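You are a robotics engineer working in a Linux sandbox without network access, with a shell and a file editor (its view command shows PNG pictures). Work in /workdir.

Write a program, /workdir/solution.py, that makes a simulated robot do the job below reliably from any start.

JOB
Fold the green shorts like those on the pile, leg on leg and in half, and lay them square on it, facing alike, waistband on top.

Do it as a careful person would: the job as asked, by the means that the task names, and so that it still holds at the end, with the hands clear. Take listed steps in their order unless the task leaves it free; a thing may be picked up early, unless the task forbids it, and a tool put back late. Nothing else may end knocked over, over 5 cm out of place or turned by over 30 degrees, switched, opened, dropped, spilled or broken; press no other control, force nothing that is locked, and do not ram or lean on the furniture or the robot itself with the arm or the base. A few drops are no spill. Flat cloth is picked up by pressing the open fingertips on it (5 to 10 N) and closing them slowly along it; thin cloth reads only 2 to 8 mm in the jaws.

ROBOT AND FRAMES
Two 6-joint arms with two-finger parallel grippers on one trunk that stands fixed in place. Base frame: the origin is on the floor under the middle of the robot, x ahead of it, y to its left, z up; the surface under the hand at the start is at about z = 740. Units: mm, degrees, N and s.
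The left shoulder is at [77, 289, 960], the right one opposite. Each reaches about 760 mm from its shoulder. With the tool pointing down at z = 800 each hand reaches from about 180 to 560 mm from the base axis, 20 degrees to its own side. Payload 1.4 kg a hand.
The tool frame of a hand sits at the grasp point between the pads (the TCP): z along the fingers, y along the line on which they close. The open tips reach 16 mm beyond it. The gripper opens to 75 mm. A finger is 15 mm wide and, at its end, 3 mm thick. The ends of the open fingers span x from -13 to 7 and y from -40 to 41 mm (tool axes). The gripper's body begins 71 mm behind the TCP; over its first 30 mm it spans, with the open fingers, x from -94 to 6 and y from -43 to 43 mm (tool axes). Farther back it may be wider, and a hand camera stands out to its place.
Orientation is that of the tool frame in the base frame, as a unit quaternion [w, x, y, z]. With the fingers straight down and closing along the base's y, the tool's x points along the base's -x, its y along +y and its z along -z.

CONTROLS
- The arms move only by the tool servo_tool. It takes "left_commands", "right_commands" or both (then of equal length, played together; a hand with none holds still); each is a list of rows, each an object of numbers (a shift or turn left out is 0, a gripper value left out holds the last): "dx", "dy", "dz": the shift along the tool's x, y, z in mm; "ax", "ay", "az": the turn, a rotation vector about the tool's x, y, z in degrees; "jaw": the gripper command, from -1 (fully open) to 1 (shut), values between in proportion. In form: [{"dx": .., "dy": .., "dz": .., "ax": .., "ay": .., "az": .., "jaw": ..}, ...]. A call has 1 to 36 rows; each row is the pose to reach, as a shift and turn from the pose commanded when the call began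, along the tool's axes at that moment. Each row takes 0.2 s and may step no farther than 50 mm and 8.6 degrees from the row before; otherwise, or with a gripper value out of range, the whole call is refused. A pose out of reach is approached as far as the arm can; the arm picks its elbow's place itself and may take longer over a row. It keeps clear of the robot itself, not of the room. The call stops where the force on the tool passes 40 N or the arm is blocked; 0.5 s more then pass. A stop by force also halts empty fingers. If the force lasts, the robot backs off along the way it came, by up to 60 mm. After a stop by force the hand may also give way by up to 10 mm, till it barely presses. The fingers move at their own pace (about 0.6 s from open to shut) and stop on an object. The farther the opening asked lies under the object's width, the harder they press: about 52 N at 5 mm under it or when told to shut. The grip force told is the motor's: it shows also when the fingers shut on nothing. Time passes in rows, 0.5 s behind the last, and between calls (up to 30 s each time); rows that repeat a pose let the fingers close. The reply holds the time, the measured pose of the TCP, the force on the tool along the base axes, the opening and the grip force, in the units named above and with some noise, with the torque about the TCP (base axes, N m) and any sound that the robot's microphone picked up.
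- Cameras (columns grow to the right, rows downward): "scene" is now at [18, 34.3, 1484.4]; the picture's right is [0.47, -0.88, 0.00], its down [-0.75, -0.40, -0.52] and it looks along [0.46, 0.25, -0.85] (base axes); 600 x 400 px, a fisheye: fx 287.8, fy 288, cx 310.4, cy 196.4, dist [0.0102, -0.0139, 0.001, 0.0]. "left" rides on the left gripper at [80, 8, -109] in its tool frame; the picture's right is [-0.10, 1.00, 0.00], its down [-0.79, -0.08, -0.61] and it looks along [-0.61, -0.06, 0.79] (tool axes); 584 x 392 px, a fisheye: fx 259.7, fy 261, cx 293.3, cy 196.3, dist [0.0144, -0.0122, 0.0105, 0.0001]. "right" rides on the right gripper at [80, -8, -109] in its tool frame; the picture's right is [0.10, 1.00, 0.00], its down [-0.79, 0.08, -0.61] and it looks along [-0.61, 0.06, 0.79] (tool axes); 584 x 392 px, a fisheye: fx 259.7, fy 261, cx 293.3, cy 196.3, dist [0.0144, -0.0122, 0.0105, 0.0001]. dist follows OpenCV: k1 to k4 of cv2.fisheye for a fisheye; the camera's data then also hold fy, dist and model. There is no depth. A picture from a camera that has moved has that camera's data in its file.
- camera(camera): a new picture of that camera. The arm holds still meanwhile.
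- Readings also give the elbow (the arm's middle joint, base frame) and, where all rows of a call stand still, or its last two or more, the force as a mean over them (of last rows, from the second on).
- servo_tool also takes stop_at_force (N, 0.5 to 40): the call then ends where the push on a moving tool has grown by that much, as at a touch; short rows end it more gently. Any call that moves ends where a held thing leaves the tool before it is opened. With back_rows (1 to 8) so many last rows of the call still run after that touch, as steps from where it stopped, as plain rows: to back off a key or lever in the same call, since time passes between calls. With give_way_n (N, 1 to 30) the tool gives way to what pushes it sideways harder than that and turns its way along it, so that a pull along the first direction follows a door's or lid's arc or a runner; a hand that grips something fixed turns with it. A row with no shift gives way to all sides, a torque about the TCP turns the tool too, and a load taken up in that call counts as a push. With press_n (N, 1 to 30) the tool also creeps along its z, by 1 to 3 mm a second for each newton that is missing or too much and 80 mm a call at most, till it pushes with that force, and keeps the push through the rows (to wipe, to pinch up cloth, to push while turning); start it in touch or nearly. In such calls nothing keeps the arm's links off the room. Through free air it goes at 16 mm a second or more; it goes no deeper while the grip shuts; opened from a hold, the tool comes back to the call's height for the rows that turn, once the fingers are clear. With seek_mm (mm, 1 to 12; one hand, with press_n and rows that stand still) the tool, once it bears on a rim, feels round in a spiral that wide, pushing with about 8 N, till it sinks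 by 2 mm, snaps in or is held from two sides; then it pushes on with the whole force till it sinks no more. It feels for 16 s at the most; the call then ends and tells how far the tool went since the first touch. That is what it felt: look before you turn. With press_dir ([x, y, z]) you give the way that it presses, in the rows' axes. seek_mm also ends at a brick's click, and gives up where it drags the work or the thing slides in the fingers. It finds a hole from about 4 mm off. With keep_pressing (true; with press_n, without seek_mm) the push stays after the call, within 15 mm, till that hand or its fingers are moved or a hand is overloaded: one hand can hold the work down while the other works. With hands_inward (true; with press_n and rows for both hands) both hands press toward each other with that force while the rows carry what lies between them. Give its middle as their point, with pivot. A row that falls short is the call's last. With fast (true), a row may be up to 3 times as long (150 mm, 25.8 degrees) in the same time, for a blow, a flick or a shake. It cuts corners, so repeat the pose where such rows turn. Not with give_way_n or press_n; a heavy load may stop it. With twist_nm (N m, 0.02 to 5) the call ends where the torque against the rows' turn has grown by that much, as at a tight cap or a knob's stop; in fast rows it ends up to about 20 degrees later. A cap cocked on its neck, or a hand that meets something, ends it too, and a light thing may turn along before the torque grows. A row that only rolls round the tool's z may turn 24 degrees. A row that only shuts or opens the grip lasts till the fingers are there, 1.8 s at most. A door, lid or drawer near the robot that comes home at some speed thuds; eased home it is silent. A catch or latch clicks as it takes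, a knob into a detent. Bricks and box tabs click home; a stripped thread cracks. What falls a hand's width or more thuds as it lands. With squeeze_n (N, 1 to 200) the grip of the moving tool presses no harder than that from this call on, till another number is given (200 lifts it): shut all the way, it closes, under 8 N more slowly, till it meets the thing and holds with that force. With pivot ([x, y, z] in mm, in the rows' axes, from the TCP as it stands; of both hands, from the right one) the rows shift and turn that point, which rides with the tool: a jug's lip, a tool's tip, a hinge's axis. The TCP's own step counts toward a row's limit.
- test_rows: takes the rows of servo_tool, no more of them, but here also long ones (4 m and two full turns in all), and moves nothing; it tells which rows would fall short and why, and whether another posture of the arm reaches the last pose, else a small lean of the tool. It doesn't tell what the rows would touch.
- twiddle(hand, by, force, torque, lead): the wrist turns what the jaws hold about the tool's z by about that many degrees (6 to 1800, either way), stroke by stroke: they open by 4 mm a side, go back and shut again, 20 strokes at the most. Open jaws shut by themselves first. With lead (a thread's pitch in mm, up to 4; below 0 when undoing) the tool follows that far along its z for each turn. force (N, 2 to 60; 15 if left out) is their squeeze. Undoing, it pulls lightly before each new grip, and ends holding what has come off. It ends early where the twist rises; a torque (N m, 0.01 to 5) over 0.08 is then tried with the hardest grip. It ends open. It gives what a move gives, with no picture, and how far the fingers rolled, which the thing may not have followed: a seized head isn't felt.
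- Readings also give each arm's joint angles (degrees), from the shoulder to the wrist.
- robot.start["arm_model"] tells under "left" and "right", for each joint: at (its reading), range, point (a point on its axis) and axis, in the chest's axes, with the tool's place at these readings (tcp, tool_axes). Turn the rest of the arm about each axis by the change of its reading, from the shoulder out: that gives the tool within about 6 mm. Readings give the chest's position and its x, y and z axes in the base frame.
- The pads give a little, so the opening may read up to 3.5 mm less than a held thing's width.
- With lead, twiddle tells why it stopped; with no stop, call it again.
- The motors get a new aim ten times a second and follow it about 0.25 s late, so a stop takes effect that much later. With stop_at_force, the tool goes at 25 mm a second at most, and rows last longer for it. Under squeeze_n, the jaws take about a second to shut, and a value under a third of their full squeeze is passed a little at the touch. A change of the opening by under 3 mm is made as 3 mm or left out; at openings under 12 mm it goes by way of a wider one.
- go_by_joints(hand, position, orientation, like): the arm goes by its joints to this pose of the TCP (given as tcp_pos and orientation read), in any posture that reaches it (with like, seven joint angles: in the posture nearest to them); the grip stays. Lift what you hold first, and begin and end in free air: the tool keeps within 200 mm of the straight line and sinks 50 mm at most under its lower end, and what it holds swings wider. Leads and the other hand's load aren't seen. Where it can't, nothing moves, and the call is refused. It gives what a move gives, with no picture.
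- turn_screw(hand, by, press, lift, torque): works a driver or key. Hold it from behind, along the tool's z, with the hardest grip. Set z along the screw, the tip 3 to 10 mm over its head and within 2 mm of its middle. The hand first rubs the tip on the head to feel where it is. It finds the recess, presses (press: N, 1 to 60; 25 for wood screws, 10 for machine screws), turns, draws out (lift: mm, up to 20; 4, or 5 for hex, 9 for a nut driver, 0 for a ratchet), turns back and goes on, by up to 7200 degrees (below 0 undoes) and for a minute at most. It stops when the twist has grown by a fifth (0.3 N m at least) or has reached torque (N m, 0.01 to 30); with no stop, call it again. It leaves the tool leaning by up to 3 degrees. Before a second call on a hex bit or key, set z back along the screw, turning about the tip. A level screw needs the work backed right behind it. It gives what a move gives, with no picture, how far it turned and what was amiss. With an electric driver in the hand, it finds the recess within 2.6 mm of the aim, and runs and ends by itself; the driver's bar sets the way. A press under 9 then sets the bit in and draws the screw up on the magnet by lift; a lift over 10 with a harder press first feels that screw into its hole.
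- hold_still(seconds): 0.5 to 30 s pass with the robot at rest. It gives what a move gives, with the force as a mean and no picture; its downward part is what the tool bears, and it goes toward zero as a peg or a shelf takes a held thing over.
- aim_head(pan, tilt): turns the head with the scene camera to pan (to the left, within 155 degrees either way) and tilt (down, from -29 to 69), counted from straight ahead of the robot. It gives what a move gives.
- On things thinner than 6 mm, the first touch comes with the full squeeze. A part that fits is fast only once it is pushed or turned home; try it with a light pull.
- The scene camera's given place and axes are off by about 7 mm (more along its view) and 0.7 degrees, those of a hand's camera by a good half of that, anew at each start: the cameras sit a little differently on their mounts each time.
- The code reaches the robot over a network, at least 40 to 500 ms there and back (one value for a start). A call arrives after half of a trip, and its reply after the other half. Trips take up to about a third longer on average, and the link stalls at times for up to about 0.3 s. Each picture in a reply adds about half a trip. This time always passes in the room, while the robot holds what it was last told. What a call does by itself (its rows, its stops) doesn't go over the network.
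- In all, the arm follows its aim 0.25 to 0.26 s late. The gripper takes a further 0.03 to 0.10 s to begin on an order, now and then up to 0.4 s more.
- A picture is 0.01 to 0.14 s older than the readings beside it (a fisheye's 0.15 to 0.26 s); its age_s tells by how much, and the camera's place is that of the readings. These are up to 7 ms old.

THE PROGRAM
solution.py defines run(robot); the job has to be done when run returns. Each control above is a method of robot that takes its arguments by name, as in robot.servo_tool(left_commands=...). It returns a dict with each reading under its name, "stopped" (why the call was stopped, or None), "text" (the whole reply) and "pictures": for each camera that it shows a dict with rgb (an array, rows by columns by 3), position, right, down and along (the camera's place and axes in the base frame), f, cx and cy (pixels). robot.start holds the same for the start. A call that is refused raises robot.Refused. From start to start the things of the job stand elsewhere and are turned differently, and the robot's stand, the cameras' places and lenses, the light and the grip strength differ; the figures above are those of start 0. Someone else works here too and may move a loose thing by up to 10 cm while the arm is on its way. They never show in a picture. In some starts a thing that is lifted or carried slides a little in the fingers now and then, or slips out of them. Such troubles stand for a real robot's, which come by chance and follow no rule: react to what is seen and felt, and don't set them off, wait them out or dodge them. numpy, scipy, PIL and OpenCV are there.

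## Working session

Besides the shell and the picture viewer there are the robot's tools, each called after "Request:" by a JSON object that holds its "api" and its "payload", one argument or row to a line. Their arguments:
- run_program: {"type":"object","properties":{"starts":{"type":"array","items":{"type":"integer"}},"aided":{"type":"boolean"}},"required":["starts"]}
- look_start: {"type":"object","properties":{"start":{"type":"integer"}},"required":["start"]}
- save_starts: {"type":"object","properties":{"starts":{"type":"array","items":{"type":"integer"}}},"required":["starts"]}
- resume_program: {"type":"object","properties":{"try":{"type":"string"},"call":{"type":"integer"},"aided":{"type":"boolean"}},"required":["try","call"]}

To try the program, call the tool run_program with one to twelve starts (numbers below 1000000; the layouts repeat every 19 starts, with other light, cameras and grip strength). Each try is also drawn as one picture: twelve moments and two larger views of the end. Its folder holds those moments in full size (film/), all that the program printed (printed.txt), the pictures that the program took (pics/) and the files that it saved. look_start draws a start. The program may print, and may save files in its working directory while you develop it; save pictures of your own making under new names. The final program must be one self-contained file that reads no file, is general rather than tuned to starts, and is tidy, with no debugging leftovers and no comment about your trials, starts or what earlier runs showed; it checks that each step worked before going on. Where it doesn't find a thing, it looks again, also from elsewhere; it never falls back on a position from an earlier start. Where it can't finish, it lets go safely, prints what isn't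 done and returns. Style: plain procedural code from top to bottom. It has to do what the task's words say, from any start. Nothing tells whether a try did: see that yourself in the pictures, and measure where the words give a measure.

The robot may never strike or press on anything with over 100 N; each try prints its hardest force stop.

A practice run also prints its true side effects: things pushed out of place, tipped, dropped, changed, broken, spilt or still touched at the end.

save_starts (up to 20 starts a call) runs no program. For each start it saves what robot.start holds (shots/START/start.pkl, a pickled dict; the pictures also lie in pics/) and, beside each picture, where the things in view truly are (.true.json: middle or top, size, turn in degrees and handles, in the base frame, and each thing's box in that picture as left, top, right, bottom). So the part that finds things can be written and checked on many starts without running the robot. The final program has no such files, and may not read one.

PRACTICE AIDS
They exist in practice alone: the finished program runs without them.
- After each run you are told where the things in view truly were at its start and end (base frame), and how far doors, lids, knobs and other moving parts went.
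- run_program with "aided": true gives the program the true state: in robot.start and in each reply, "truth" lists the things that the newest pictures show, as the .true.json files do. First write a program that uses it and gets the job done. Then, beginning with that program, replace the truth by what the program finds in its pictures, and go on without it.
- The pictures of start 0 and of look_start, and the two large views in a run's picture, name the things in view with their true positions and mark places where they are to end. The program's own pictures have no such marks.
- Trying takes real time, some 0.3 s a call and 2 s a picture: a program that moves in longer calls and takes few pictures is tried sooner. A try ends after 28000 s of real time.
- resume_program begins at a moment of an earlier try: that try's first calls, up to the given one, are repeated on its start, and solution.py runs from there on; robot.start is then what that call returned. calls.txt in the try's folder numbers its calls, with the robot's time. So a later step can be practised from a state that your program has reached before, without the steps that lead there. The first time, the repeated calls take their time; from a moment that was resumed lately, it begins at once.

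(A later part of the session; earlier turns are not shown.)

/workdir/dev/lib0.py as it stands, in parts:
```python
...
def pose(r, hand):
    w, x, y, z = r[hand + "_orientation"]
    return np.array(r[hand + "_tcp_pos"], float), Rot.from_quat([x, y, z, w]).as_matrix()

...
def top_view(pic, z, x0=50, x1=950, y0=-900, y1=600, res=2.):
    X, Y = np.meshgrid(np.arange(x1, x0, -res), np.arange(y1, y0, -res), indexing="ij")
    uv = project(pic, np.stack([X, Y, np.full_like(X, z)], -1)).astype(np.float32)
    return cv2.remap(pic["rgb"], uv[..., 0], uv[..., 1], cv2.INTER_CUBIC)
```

View /workdir/dev/a.png

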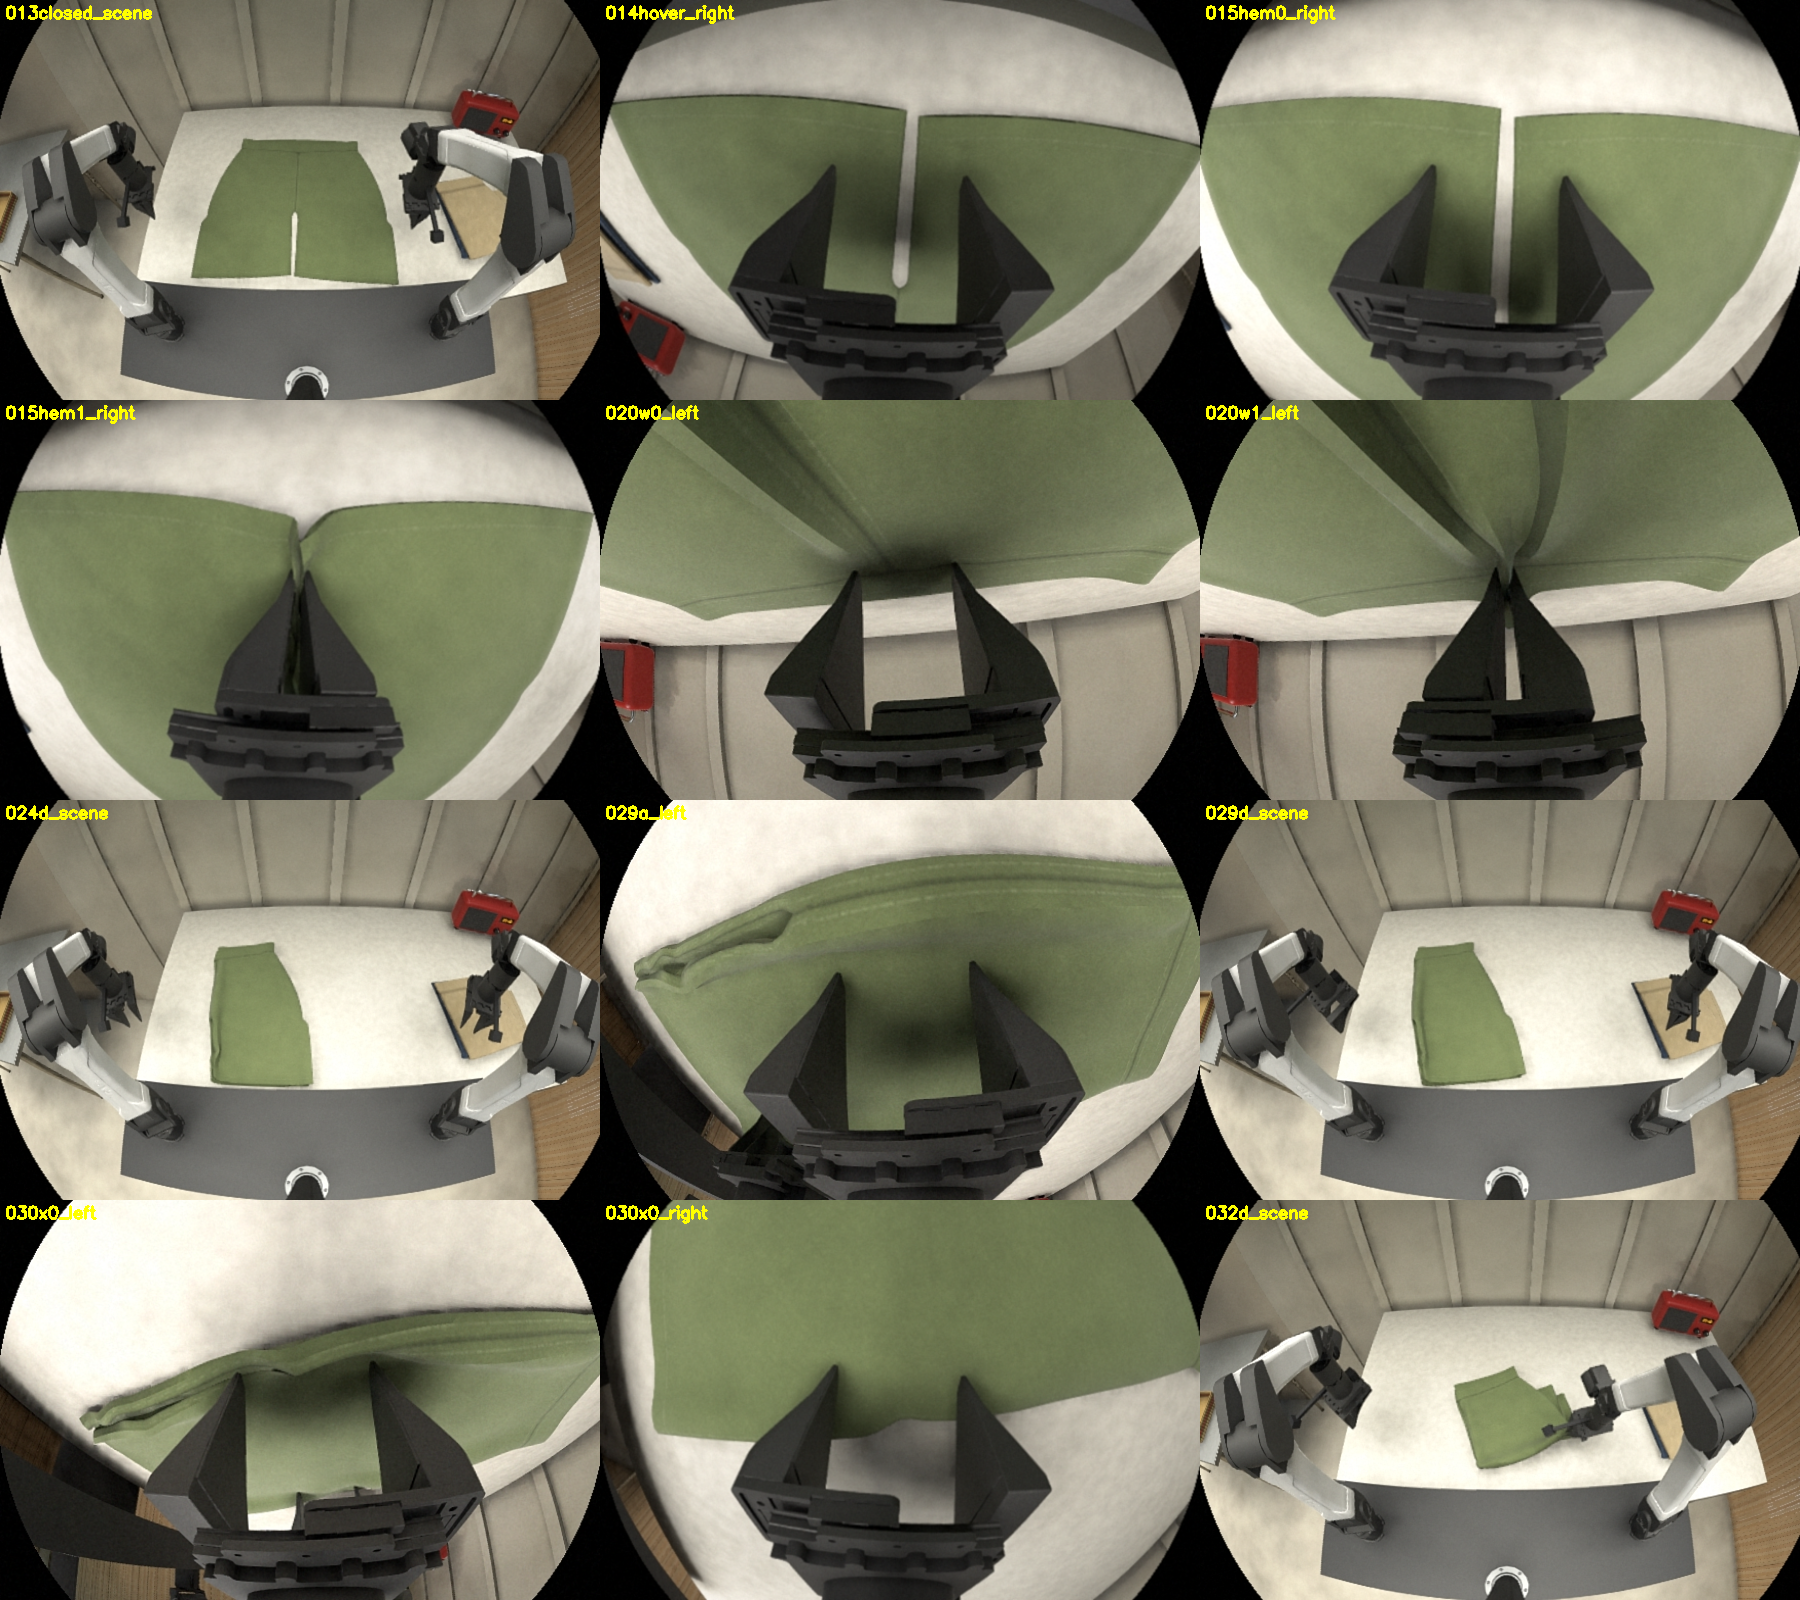

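```bash
cd /workdir; python3 - <<'E'
import pickle,glob,cv2,numpy as np
exec(open('dev/lib0.py').read())
ims=[]
for run,k in (('004','above_left'),('016','w0_left'),('020','w0_left'),('028','w0_left')):
    r=pickle.load(open(f'runs/{run}_start0/log.pkl','rb'))[k]
    pic=r['pictures']['left']
    im=cv2.resize(pic['rgb'][...,::-1],(600,400))
    if 'reading' in r:
        p,R=pose(r['reading'],'left'); t=p+16*R[:,2]
    else: t=pic['position']+[80,0,0]
    print(t,pic['position'])
    tv=top_view(pic,t[2] if t[2]<760 else 745,t[0]-100,t[0]+100,t[1]-150,t[1]+150,.5)[:400,:600,::-1]
    tv=np.clip((tv-30.)*2,0,255).astype(np.uint8)
    ims.append(np.hstack([im,tv]))
cv2.imwrite('dev/a.png',np.vstack(ims))
E
```

```text
[444.3 260.5 891.8] [364.3 260.5 891.8]
[629.48204135  28.82499815 782.74748878] [490.4  39.1 832.4]
[636.83507228  21.37698039 749.66146406] [498.   37.2 798.9]
[641.91126427  17.70075912 751.44064017] [501.4  33.4 795.3]
```

View /workdir/dev/a.png

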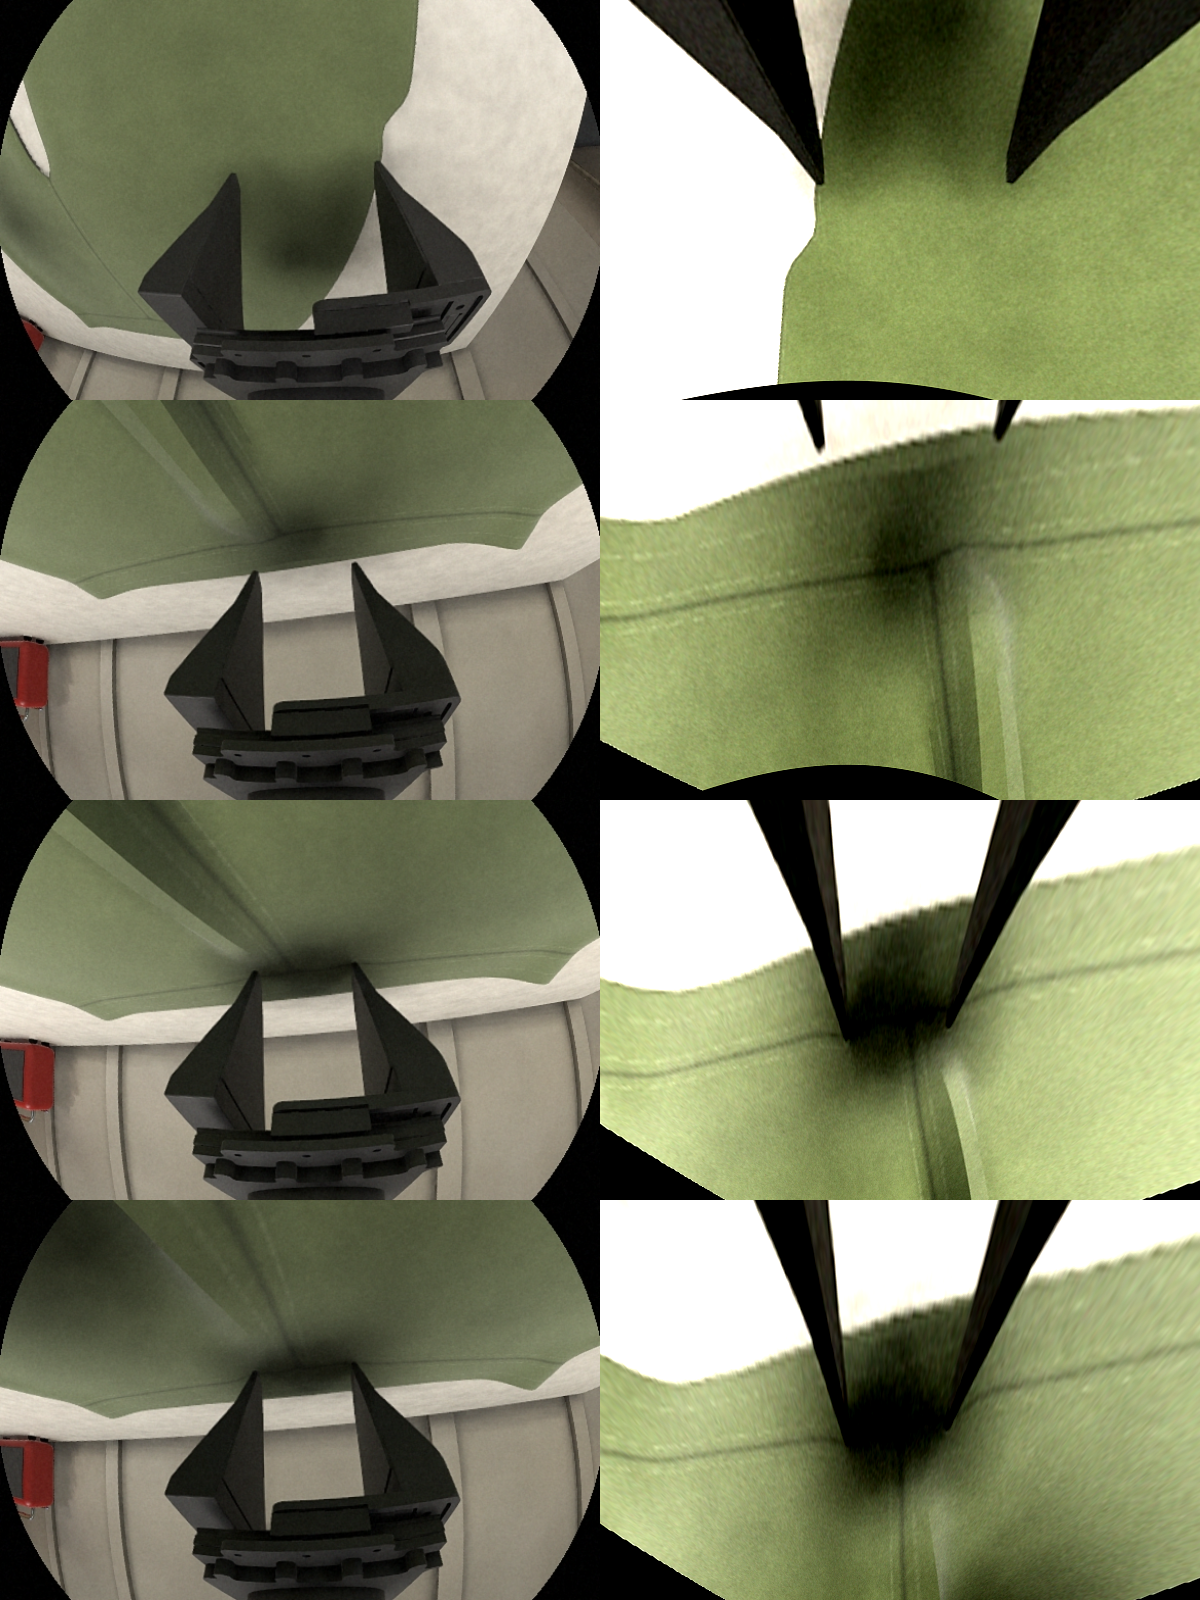

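```bash
cd /workdir; python3 - <<'E'
import pickle,glob,cv2,numpy as np
ims=[]
for run,k in (('029','a_scene'),('026','pinched_scene'),('033','s_scene'),('033','t2_scene'),('033','t4_scene'),('033','d_scene')):
    r=pickle.load(open(f'runs/{run}_start0/log.pkl','rb'))[k]
    x0=130 if run<'033' else 230 if k=='s_scene' else 300
    im=cv2.resize(r['pictures']['scene']['rgb'][110:310,x0:x0+300,::-1],None,fx=2,fy=2,interpolation=cv2.INTER_CUBIC)
    cv2.putText(im,run+k,(5,18),0,0.55,(0,255,255),2); ims.append(im)
for run,k in (('033','t3_right'),('033','t4_right'),('033','up_right')):
    r=pickle.load(open(f'runs/{run}_start0/log.pkl','rb'))[k]
    im=cv2.resize(list(r['pictures'].values())[0]['rgb'][...,::-1],(600,400))
    cv2.putText(im,run+k,(5,18),0,0.55,(0,255,255),2); ims.append(im)
cv2.imwrite('dev/a.png',np.vstack([np.hstack(ims[i:i+3]) for i in range(0,9,3)]))
E
cat runs/033_start0/printed.txt | tail -50
```

```text
  TRUTH s {'centre': [387, -17, 750], 'top_z': 789, 'own_corners': [[501, -137, 755], [474, -174, 742], [565, -24, 763], [554, -10, 744]], 'neck': [499, 160, 753]}
STATE [ 327.7 -159.7] 19.7 plan [ 48.  46.  39.  28.  15.   1. -13. -26. -37. -45. -48. -48. 696.] end (array([ 290.5, -703. ]), np.float64(-119.95531144175692))
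move right tip=[ 424.9 -299.6  826.2] lean=25 F=[-3.5, 2.3, -0.8] w=5.5 g=42.3 t=132.6  err [ 0.1  3.8 -8.8] [16s]
   expected (array([ 424.7, -303.5]), np.float64(-86.50750422991561))
  TRUTH t0 {'centre': [404, -160, 759], 'top_z': 846, 'own_corners': [[560, -215, 753], [552, -264, 741], [563, -81, 762], [546, -73, 744]], 'neck': [416, 47, 753]}
STATE [ 424.9 -299.6] 49.0 plan [ 24.  15.   1. -14. -29. -40. -48. -48. -48. 533.] end (array([ 290.5, -703. ]), np.float64(-119.94804441945534))
move right tip=[ 501.7 -457.6  825.6] lean=25 F=[-4.2, 3.8, -1.3] w=5.5 g=41.8 t=135.7  err [ 0.8  1.1 -9.5] [12s]
   expected (array([ 500.8, -458.8]), np.float64(-74.60201086608754))
  TRUTH t1 {'centre': [454, -319, 760], 'top_z': 846, 'own_corners': [[618, -343, 753], [619, -393, 741], [595, -211, 762], [577, -207, 744]], 'neck': [425, -114, 753]}
STATE [ 501.7 -457.6] 60.3 plan [  1. -35. -48. -48. -48. -48. -48. 369.] end (array([ 289.6, -703.4]), np.float64(-119.55992539485726))
   best right [ 519. -507.  835.] -> [-32.   8.  25.] 
   best right [ 502. -557.  835.] -> [-36.  10.  25.] 
   best right [ 469. -598.  835.] -> [-47.   8.  25.] 
move right tip=[ 470.7 -586.6  814.7] lean=27 F=[-1.8, 1.7, -0.8] w=5.5 g=42.2 t=138.7  err [  2.3  10.8 -20.4] [16s]
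   expected (array([ 468.7, -598.2]), np.float64(-86.33976484208318))
  TRUTH t2 {'centre': [478, -418, 767], 'top_z': 835, 'own_corners': [[618, -497, 753], [610, -528, 741], [645, -375, 760], [630, -363, 744]], 'neck': [526, -219, 754]}
STATE [ 470.7 -586.6] 37.3 plan [-48. -48. -48.  -1. 221.] end (array([ 293.3, -704.7]), np.float64(-121.04489108020553))
move right tip=[ 334.6 -643.4  796.7] lean=27 F=[3.3, -2.0, -0.4] w=5.5 g=41.6 t=141.9  err [ 11.7  13.5 -18.5] [18s]
   expected (array([ 322.6, -657.9]), np.float64(-120.80608138441218))
  TRUTH t3 {'centre': [428, -496, 775], 'top_z': 814, 'own_corners': [[514, -634, 788], [498, -656, 774], [594, -544, 758], [582, -528, 743]], 'neck': [569, -350, 750]}
STATE [ 334.6 -643.4] 7.3 plan [-34.  48.  99.] end (array([ 296.6, -708.2]), np.float64(-122.74887423672374))
move right tip=[ 308.6 -696.4  803.1] lean=27 F=[-0.4, 6.7, -0.1] w=5.5 g=41.1 t=144.7  err [ 11.5  11.2 -12.2] [17s]
   expected (array([ 296.6, -708.2]), np.float64(-122.74887423672374))
  TRUTH t4 {'centre': [398, -543, 783], 'top_z': 821, 'own_corners': [[490, -677, 789], [475, -696, 774], [569, -584, 771], [556, -563, 753]], 'neck': [535, -390, 767]}
STATE [ 308.6 -696.4  803.1] 9.890604941758042
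move right tip=[ 306.6 -696.6  795. ] lean=14 F=[-0.7, 3.6, 0.4] w=5.2 g=40.9 t=147.1  err [15.   6.  -5.3] [16s]
move right tip=[ 300.8 -698.6  791.2] lean=12 F=[-1.2, 3.6, 0.3] w=36.4 g=0.2 t=148.2  err [ 9.7  4.2 -9. ] [10s]
move right tip=[ 275.8 -704.9  854.2] lean=12 F=[-1.0, 2.5, -1.9] w=36.4 g=0.0 t=149.8  err [  6.4   2.1 -25.9] [12s]
  TRUTH up {'centre': [396, -545, 782], 'top_z': 809, 'own_corners': [[486, -681, 788], [470, -701, 774], [567, -588, 772], [554, -567, 754]], 'neck': [535, -393, 768]}
   best right [ 400 -100  950] -> [0. 2. 0.] 
move right tip=[398.7 -98.8 947.7] lean=4 F=[-3.1, -1.7, -2.4] w=36.4 g=0.1 t=153.9  err [-1.6  0.7 -2.3] [4s]
  TRUTH d {'centre': [396, -545, 782], 'top_z': 809, 'own_corners': [[486, -681, 788], [470, -701, 774], [567, -588, 772], [554, -567, 754]], 'neck': [535, -393, 768]}
```

View /workdir/dev/a.png

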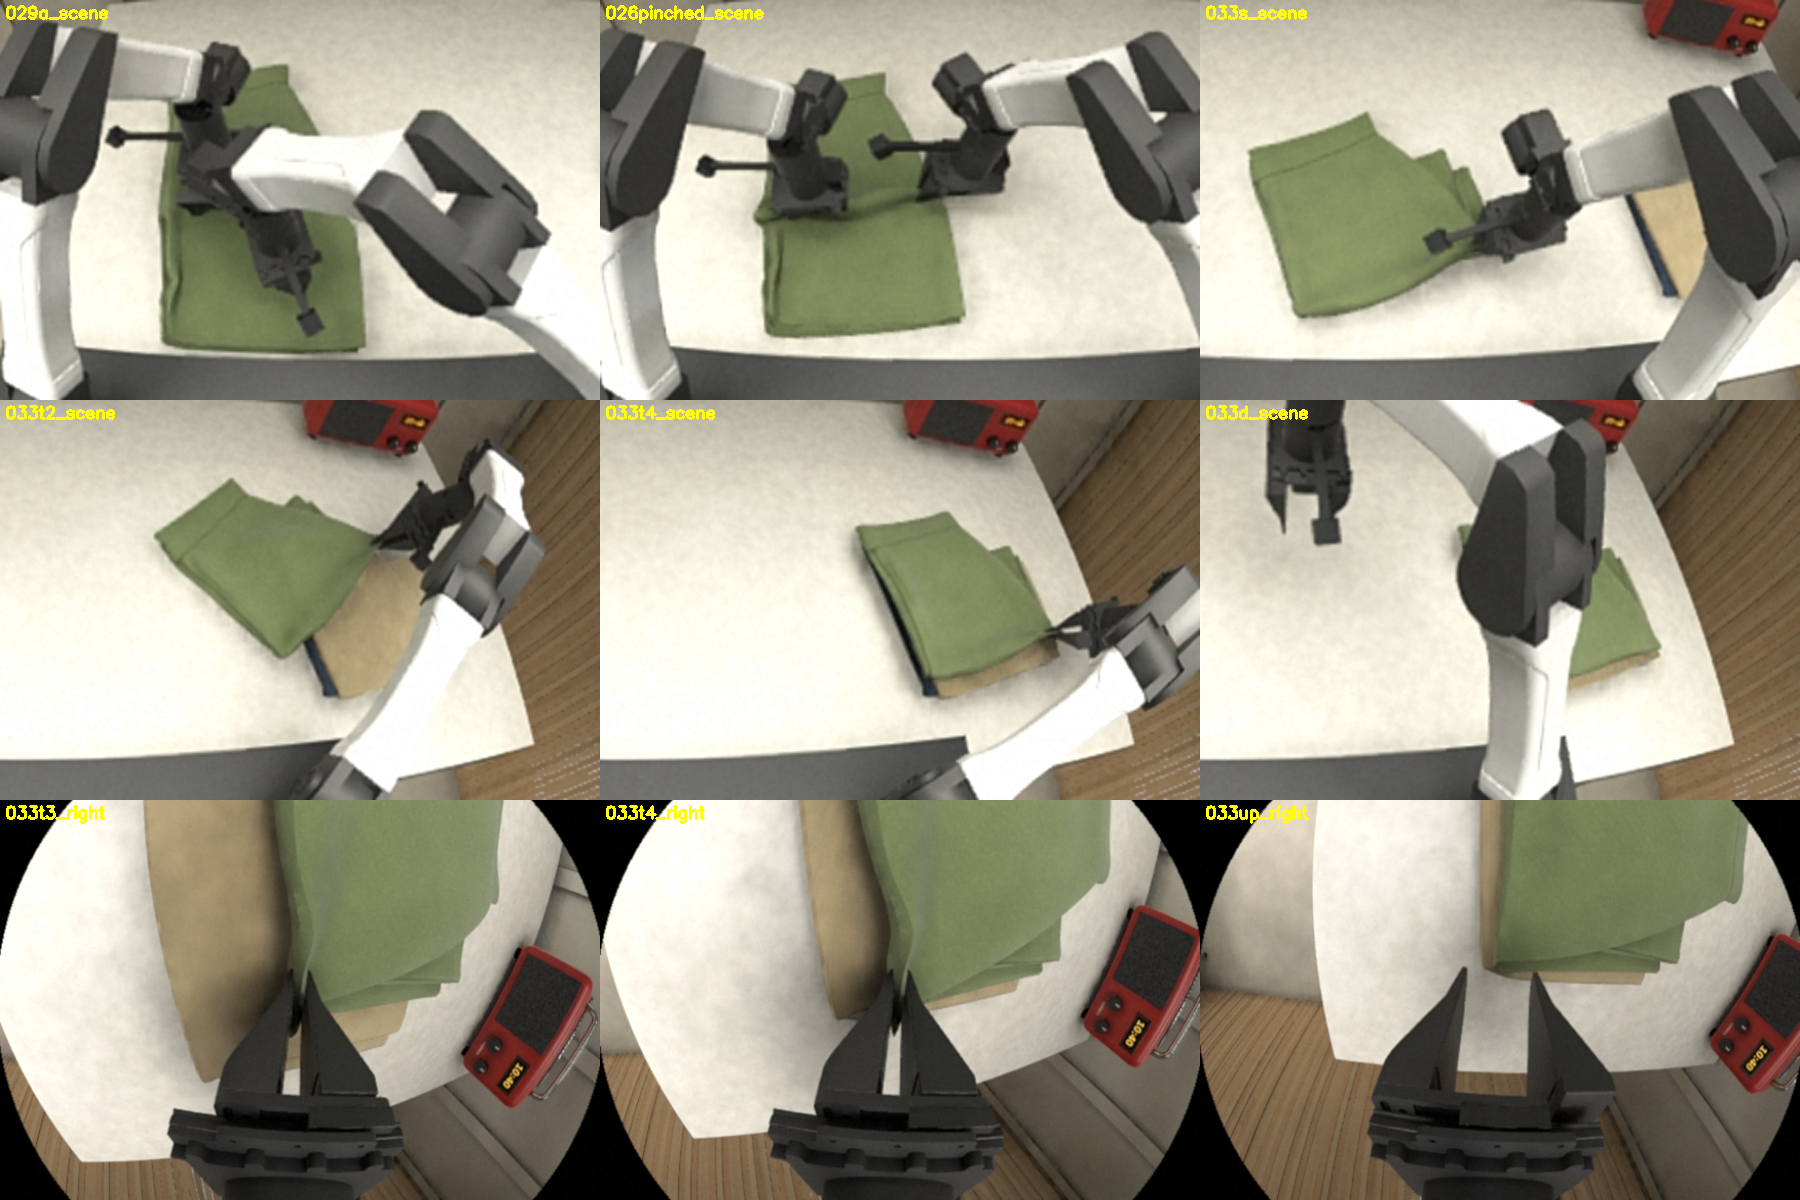

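```bash
cd /workdir; grep -h -A1 "TEXT" runs/*/printed.txt | cut -c1-500 | head -30; cat runs/013_start0/printed.txt | cut -c1-200; cat runs/020_start0/printed.txt | cut -c1-200 | head -30; cat dev/e4.py | head -30; head -30 runs/033_start0/calls.txt
```

```text
  TEXT clock: 115.6
left_tcp_pos: [262.0, 23.7, 783.0]
--
  TEXT clock: 30.8
left_tcp_pos: [629.9, 15.9, 764.0]
move left tip=[285.7 297.8 848.6] lean=1 F=[-0.1, -0.9, -0.2] w=0.0 g=29.4 t=13.3  err [ -4.2  -1.8 -11.4] [3s]
move right tip=[293.3 -74.4 830.4] lean=1 F=[1.5, 1.3, 0.3] w=0.0 g=40.4 t=13.3  err [ 3.2  5.2 -9.6] [3s]
move left tip=[294.8 202.2 774.1] lean=2 F=[0.4, 1.5, 1.2] w=0.0 g=30.6 t=14.6  err [ 2.9 -3.2 -2.9] [1s]
move right tip=[ 279.8 -130.3  767.7] lean=1 F=[1.5, 0.6, -1.1] w=0.0 g=40.1 t=14.6  err [ 0.5  3.4 -9.3] [1s]
move left tip=[287.5 162.4 781. ] lean=0 F=[0.4, 0.1, -1.8] w=0.0 g=30.2 t=17.4  err [  0.3   1.2 -11. ] [12s]
move right tip=[281.7 -93.8 779.5] lean=1 F=[0.6, 0.3, -1.1] w=0.0 g=40.1 t=17.4  err [  3.6  -4.8 -12.5] [12s]
move left tip=[328.8 397.3 869.8] lean=1 F=[-2.8, -1.5, -0.9] w=0.0 g=30.0 t=19.4  err [ -1.4  -2.6 -10.2] [3s]
move right tip=[ 301.7 -251.4  865.9] lean=0 F=[0.3, 0.0, -2.2] w=0.0 g=40.2 t=19.4  err [  1.7  -1.4 -14.1] [3s]
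  TRUTH closed {'centre': [451, 30, 742], 'top_z': 757, 'own_corners': [[209, 317, 742], [192, -244, 742], [682, -176, 745], [694, 219, 750]], 'neck': [694, 23, 742]}
move right tip=[248.5  38.3 770.4] lean=2 F=[-1.7, -1.9, 0.8] w=72.0 g=0.1 t=22.0  err [ 0.9  2.8 -1.6] [2s]
move right tip=[248.   35.6 748.1] lean=0 F=[-0.5, -1.9, 4.4] w=72.0 g=0.0 t=23.4  err [ 1.7  9.6 21.7] [3s]
  TRUTH hem0 {'centre': [451, 30, 742], 'top_z': 757, 'own_corners': [[209, 317, 742], [192, -244, 742], [682, -176, 745], [694, 219, 750]], 'neck': [694, 23, 742]}
move right tip=[250.7  40.1 746.5] lean=2 F=[0.4, -0.2, 2.1] w=0.0 g=38.9 t=27.6  err [ 4.2 13.8 20.1] [21s]
  TRUTH hem1 {'centre': [449, 26, 743], 'top_z': 759, 'own_corners': [[201, 302, 745], [192, -244, 742], [682, -176, 745], [689, 219, 750]], 'neck': [694, 23, 742]}
move right tip=[250.6  40.  746.4] lean=2 F=[0.9, -0.1, 1.8] w=0.0 g=39.4 t=29.1  err [ 4.1 13.7 20. ] [6s]
move right tip=[247.7  33.2 825.2] lean=1 F=[-0.6, -0.2, -1.3] w=0.0 g=39.2 t=30.6  err [ 0.2 -2.1  3.2] [6s]
  TRUTH up {'centre': [449, 26, 743], 'top_z': 758, 'own_corners': [[202, 303, 744], [192, -244, 742], [682, -176, 745], [689, 219, 750]], 'neck': [694, 23, 742]}
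   best right [255  36 785] -> [  2. -12.  38.] 
move left tip=[514.9 296.6 853.6] lean=20 F=[-2.8, -1.2, -1.0] w=0.0 g=29.4 t=44.2  err [-5.1 -3.1 -6.4] [25s]
move right tip=[255.   36.1 774.9] lean=39 F=[1.5, 0.8, -0.4] w=4.2 g=10.6 t=44.2  err [ -0.1   0.1 -10.1] [25s]
   best left [632.  27. 742.] -> [ 0. 38.  0.] 
move left tip=[642.6  18.5 784.5] lean=40 F=[-2.7, 2.8, -0.2] w=49.9 g=0.1 t=46.4  err [10.1 -7.9 12.1] [35s]
move left tip=[635.8  19.2 750.5] lean=37 F=[0.4, 0.6, 14.5] w=49.9 g=0.0 t=48.8  err [ 46.1 -25.5  74.4] [36s]
   Mx 0.33 F [0.4, 0.6, 14.5] ytilt -1.3 z 750.5
move left tip=[636.3  20.3 750. ] lean=38 F=[1.3, 0.9, 13.9] w=49.7 g=0.0 t=49.8  err [ 48.1 -26.4  75.2] [14s]
   Mx 0.23 F [1.3, 0.9, 13.9] ytilt -2.6 z 750.0
move left tip=[636.8  21.4 749.7] lean=38 F=[1.0, -0.8, 14.7] w=49.9 g=0.1 t=50.8  err [ 49.2 -26.   75.4] [12s]
   Mx 0.01 F [1.0, -0.8, 14.7] ytilt -3.6 z 749.7
  TRUTH w0 {'centre': [438, 27, 744], 'top_z': 780, 'own_corners': [[178, 268, 744], [173, -206, 745], [667, -175, 744], [670, 219, 749]], 'neck': [689, 24, 742]}
move left tip=[639.6  16.7 750.1] lean=39 F=[0.6, -0.7, 14.3] w=3.9 g=52.3 t=53.5  err [ 51.8 -30.4  75.7] [38s]
  TRUTH w1 {'centre': [446, 25, 744], 'top_z': 780, 'own_corners': [[197, 278, 744], [182, -208, 744], [674, -164, 745], [682, 192, 752]], 'neck': [689, 24, 765]}
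move left tip=[639.8  18.3 755. ] lean=41 F=[-6.2, 1.2, 5.1] w=3.9 g=52.2 t=55.3  err [ 7.2 -8.3 12.5] [12s]
   best left [630  25 800] -> [ 0. 38. -2.] 
   best left [625  25 900] -> [ 2. 42. -2.] 
   best left [615  10 990] -> [10. 52. -5.] 
   best right [ 245  -75 1035] -> [12. -3. 25.] 
move left tip=[609.3   8.9 966.2] lean=50 F=[-2.2, 2.0, -1.8] w=3.9 g=52.1 t=58.5  err [ -5.2  -0.8 -23.1] [22s]
move right tip=[ 250.   -74.3 1021.3] lean=25 F=[0.1, -0.4, -2.5] w=4.2 g=10.5 t=58.5  err [  4.9   0.6 -13.8] [22s]
  TRUTH hang {'centre': [417, -37, 878], 'top_z': 1027, 'own_corners': [[155, -74, 776], [163, -122, 774], [639, -27, 776], [623, 54, 789]], 'neck': [660, 22, 964]}
   best left [615  60 930] -> [10. 42. -2.] 
   best right [242 215 765] -> [  4. -16.  20.] 
move left tip=[616.6 225.7 764. ] lean=39 F=[-5.2, -1.1, 0.7] w=3.9 g=52.1 t=64.3  err [-3.3 -9.  -1.2] [37s]
move right tip=[246.9 214.6 769.1] lean=25 F=[-1.1, -2.2, 0.7] w=4.2 g=10.2 t=64.3  err [ 4.6 -0.8  4.1] [37s]
  TRUTH laid {'centre': [433, 115, 748], 'top_z': 772, 'own_corners': [[184, -27, 742], [184, -44, 759], [668, 45, 743], [642, 127, 741]], 'neck': [668, 231, 759]}
move left tip=[617.8 226.7 764.8] lean=39 F=[0.6, -0.4, 0.7] w=35.9 g=0.0 t=66.8  err [-2.2 -8.  -0.4] [9s]
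move right tip=[247.  215.  769.1] lean=25 F=[-1.8, -4.1, 0.7] w=36.1 g=0.0 t=66.8  err [ 4.7 -0.4  4.1] [9s]
   best right [242 250 765] -> [ -3. -20.  25.] 

def rel(h, xs):
    p0, R0 = S["aim"][h]
    return [dict(zip(("dx", "dy", "dz", "ax", "ay", "az"), map(float, [*(R0.T @ (p - p0)), *Rot.from_matrix(R0.T @ R).as_rotvec(degrees=True)]))) for p, R in xs]

def test(label, **k):
    t = time.time()
    try:
        r = S["robot"].test_rows(**{h + "_commands": rel(h, xs) for h, xs in k.items()})
        print(label, "::", r["text"][:420].replace("\n", " | "), [x for x in r if x not in ("text", "pictures", "truth", "stopped")], f"[{time.time()-t:.1f}]")
    except S["robot"].Refused as e:
        print(label, "refused", e)

def run(robot):
    begin(robot)
    robot.aim_head(pan=0, tilt=58)
    move(left=[at_tip((330, 330, 940), tool(5)), at_tip((180, 560, 950), tool(60))], right=[at_tip((330, -100, 900), tool(30)), at_tip((300, 0, 860), tool(70))], step=48)
    for y, yaw, lean, toward in ((300, 90, 32, 90), (300, 75, 32, 75), (300, 105, 36, 105), (150, 90, 0, 90), (-220, 0, 0, 0), (-220, 90, 0, 0), (-220, 45, 0, 0), (-220, 0, 30, 180), (-220, -45, 0, 0)):
        test(f"y={y} yaw={yaw} lean={lean}", right=[at_tip((x, y, 742), tool(yaw, lean, toward)) for x in range(300, 139, -10)])
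    move(right=[at_tip((330, -60, 800), tool(100, 40, 130))], step=48)
    snap("a", "right")
    move(right=[at_tip((300, -480, 830), tool(60, 30, 150))], step=48)
    snap("b", "right")
1 1.5 s aim_head
2 3.5 s servo_tool
3 6.2 s servo_tool
4 9.8 s servo_tool
5 10.2 s camera
6 13.3 s servo_tool
7 14.6 s servo_tool
8 17.4 s servo_tool
9 19.4 s servo_tool
10 19.7 s camera
11 22.0 s servo_tool
12 23.6 s servo_tool
13 24.6 s servo_tool
14 25.7 s servo_tool
15 26.0 s camera
16 38.5 s servo_tool
17 39.5 s servo_tool
18 39.8 s camera
19 41.5 s servo_tool
20 41.8 s camera
21 42.2 s camera
22 44.2 s servo_tool
23 46.4 s servo_tool
24 48.8 s servo_tool
25 49.8 s servo_tool
26 50.8 s servo_tool
27 51.0 s camera
28 53.5 s servo_tool
29 53.8 s camera
30 55.3 s servo_tool
```

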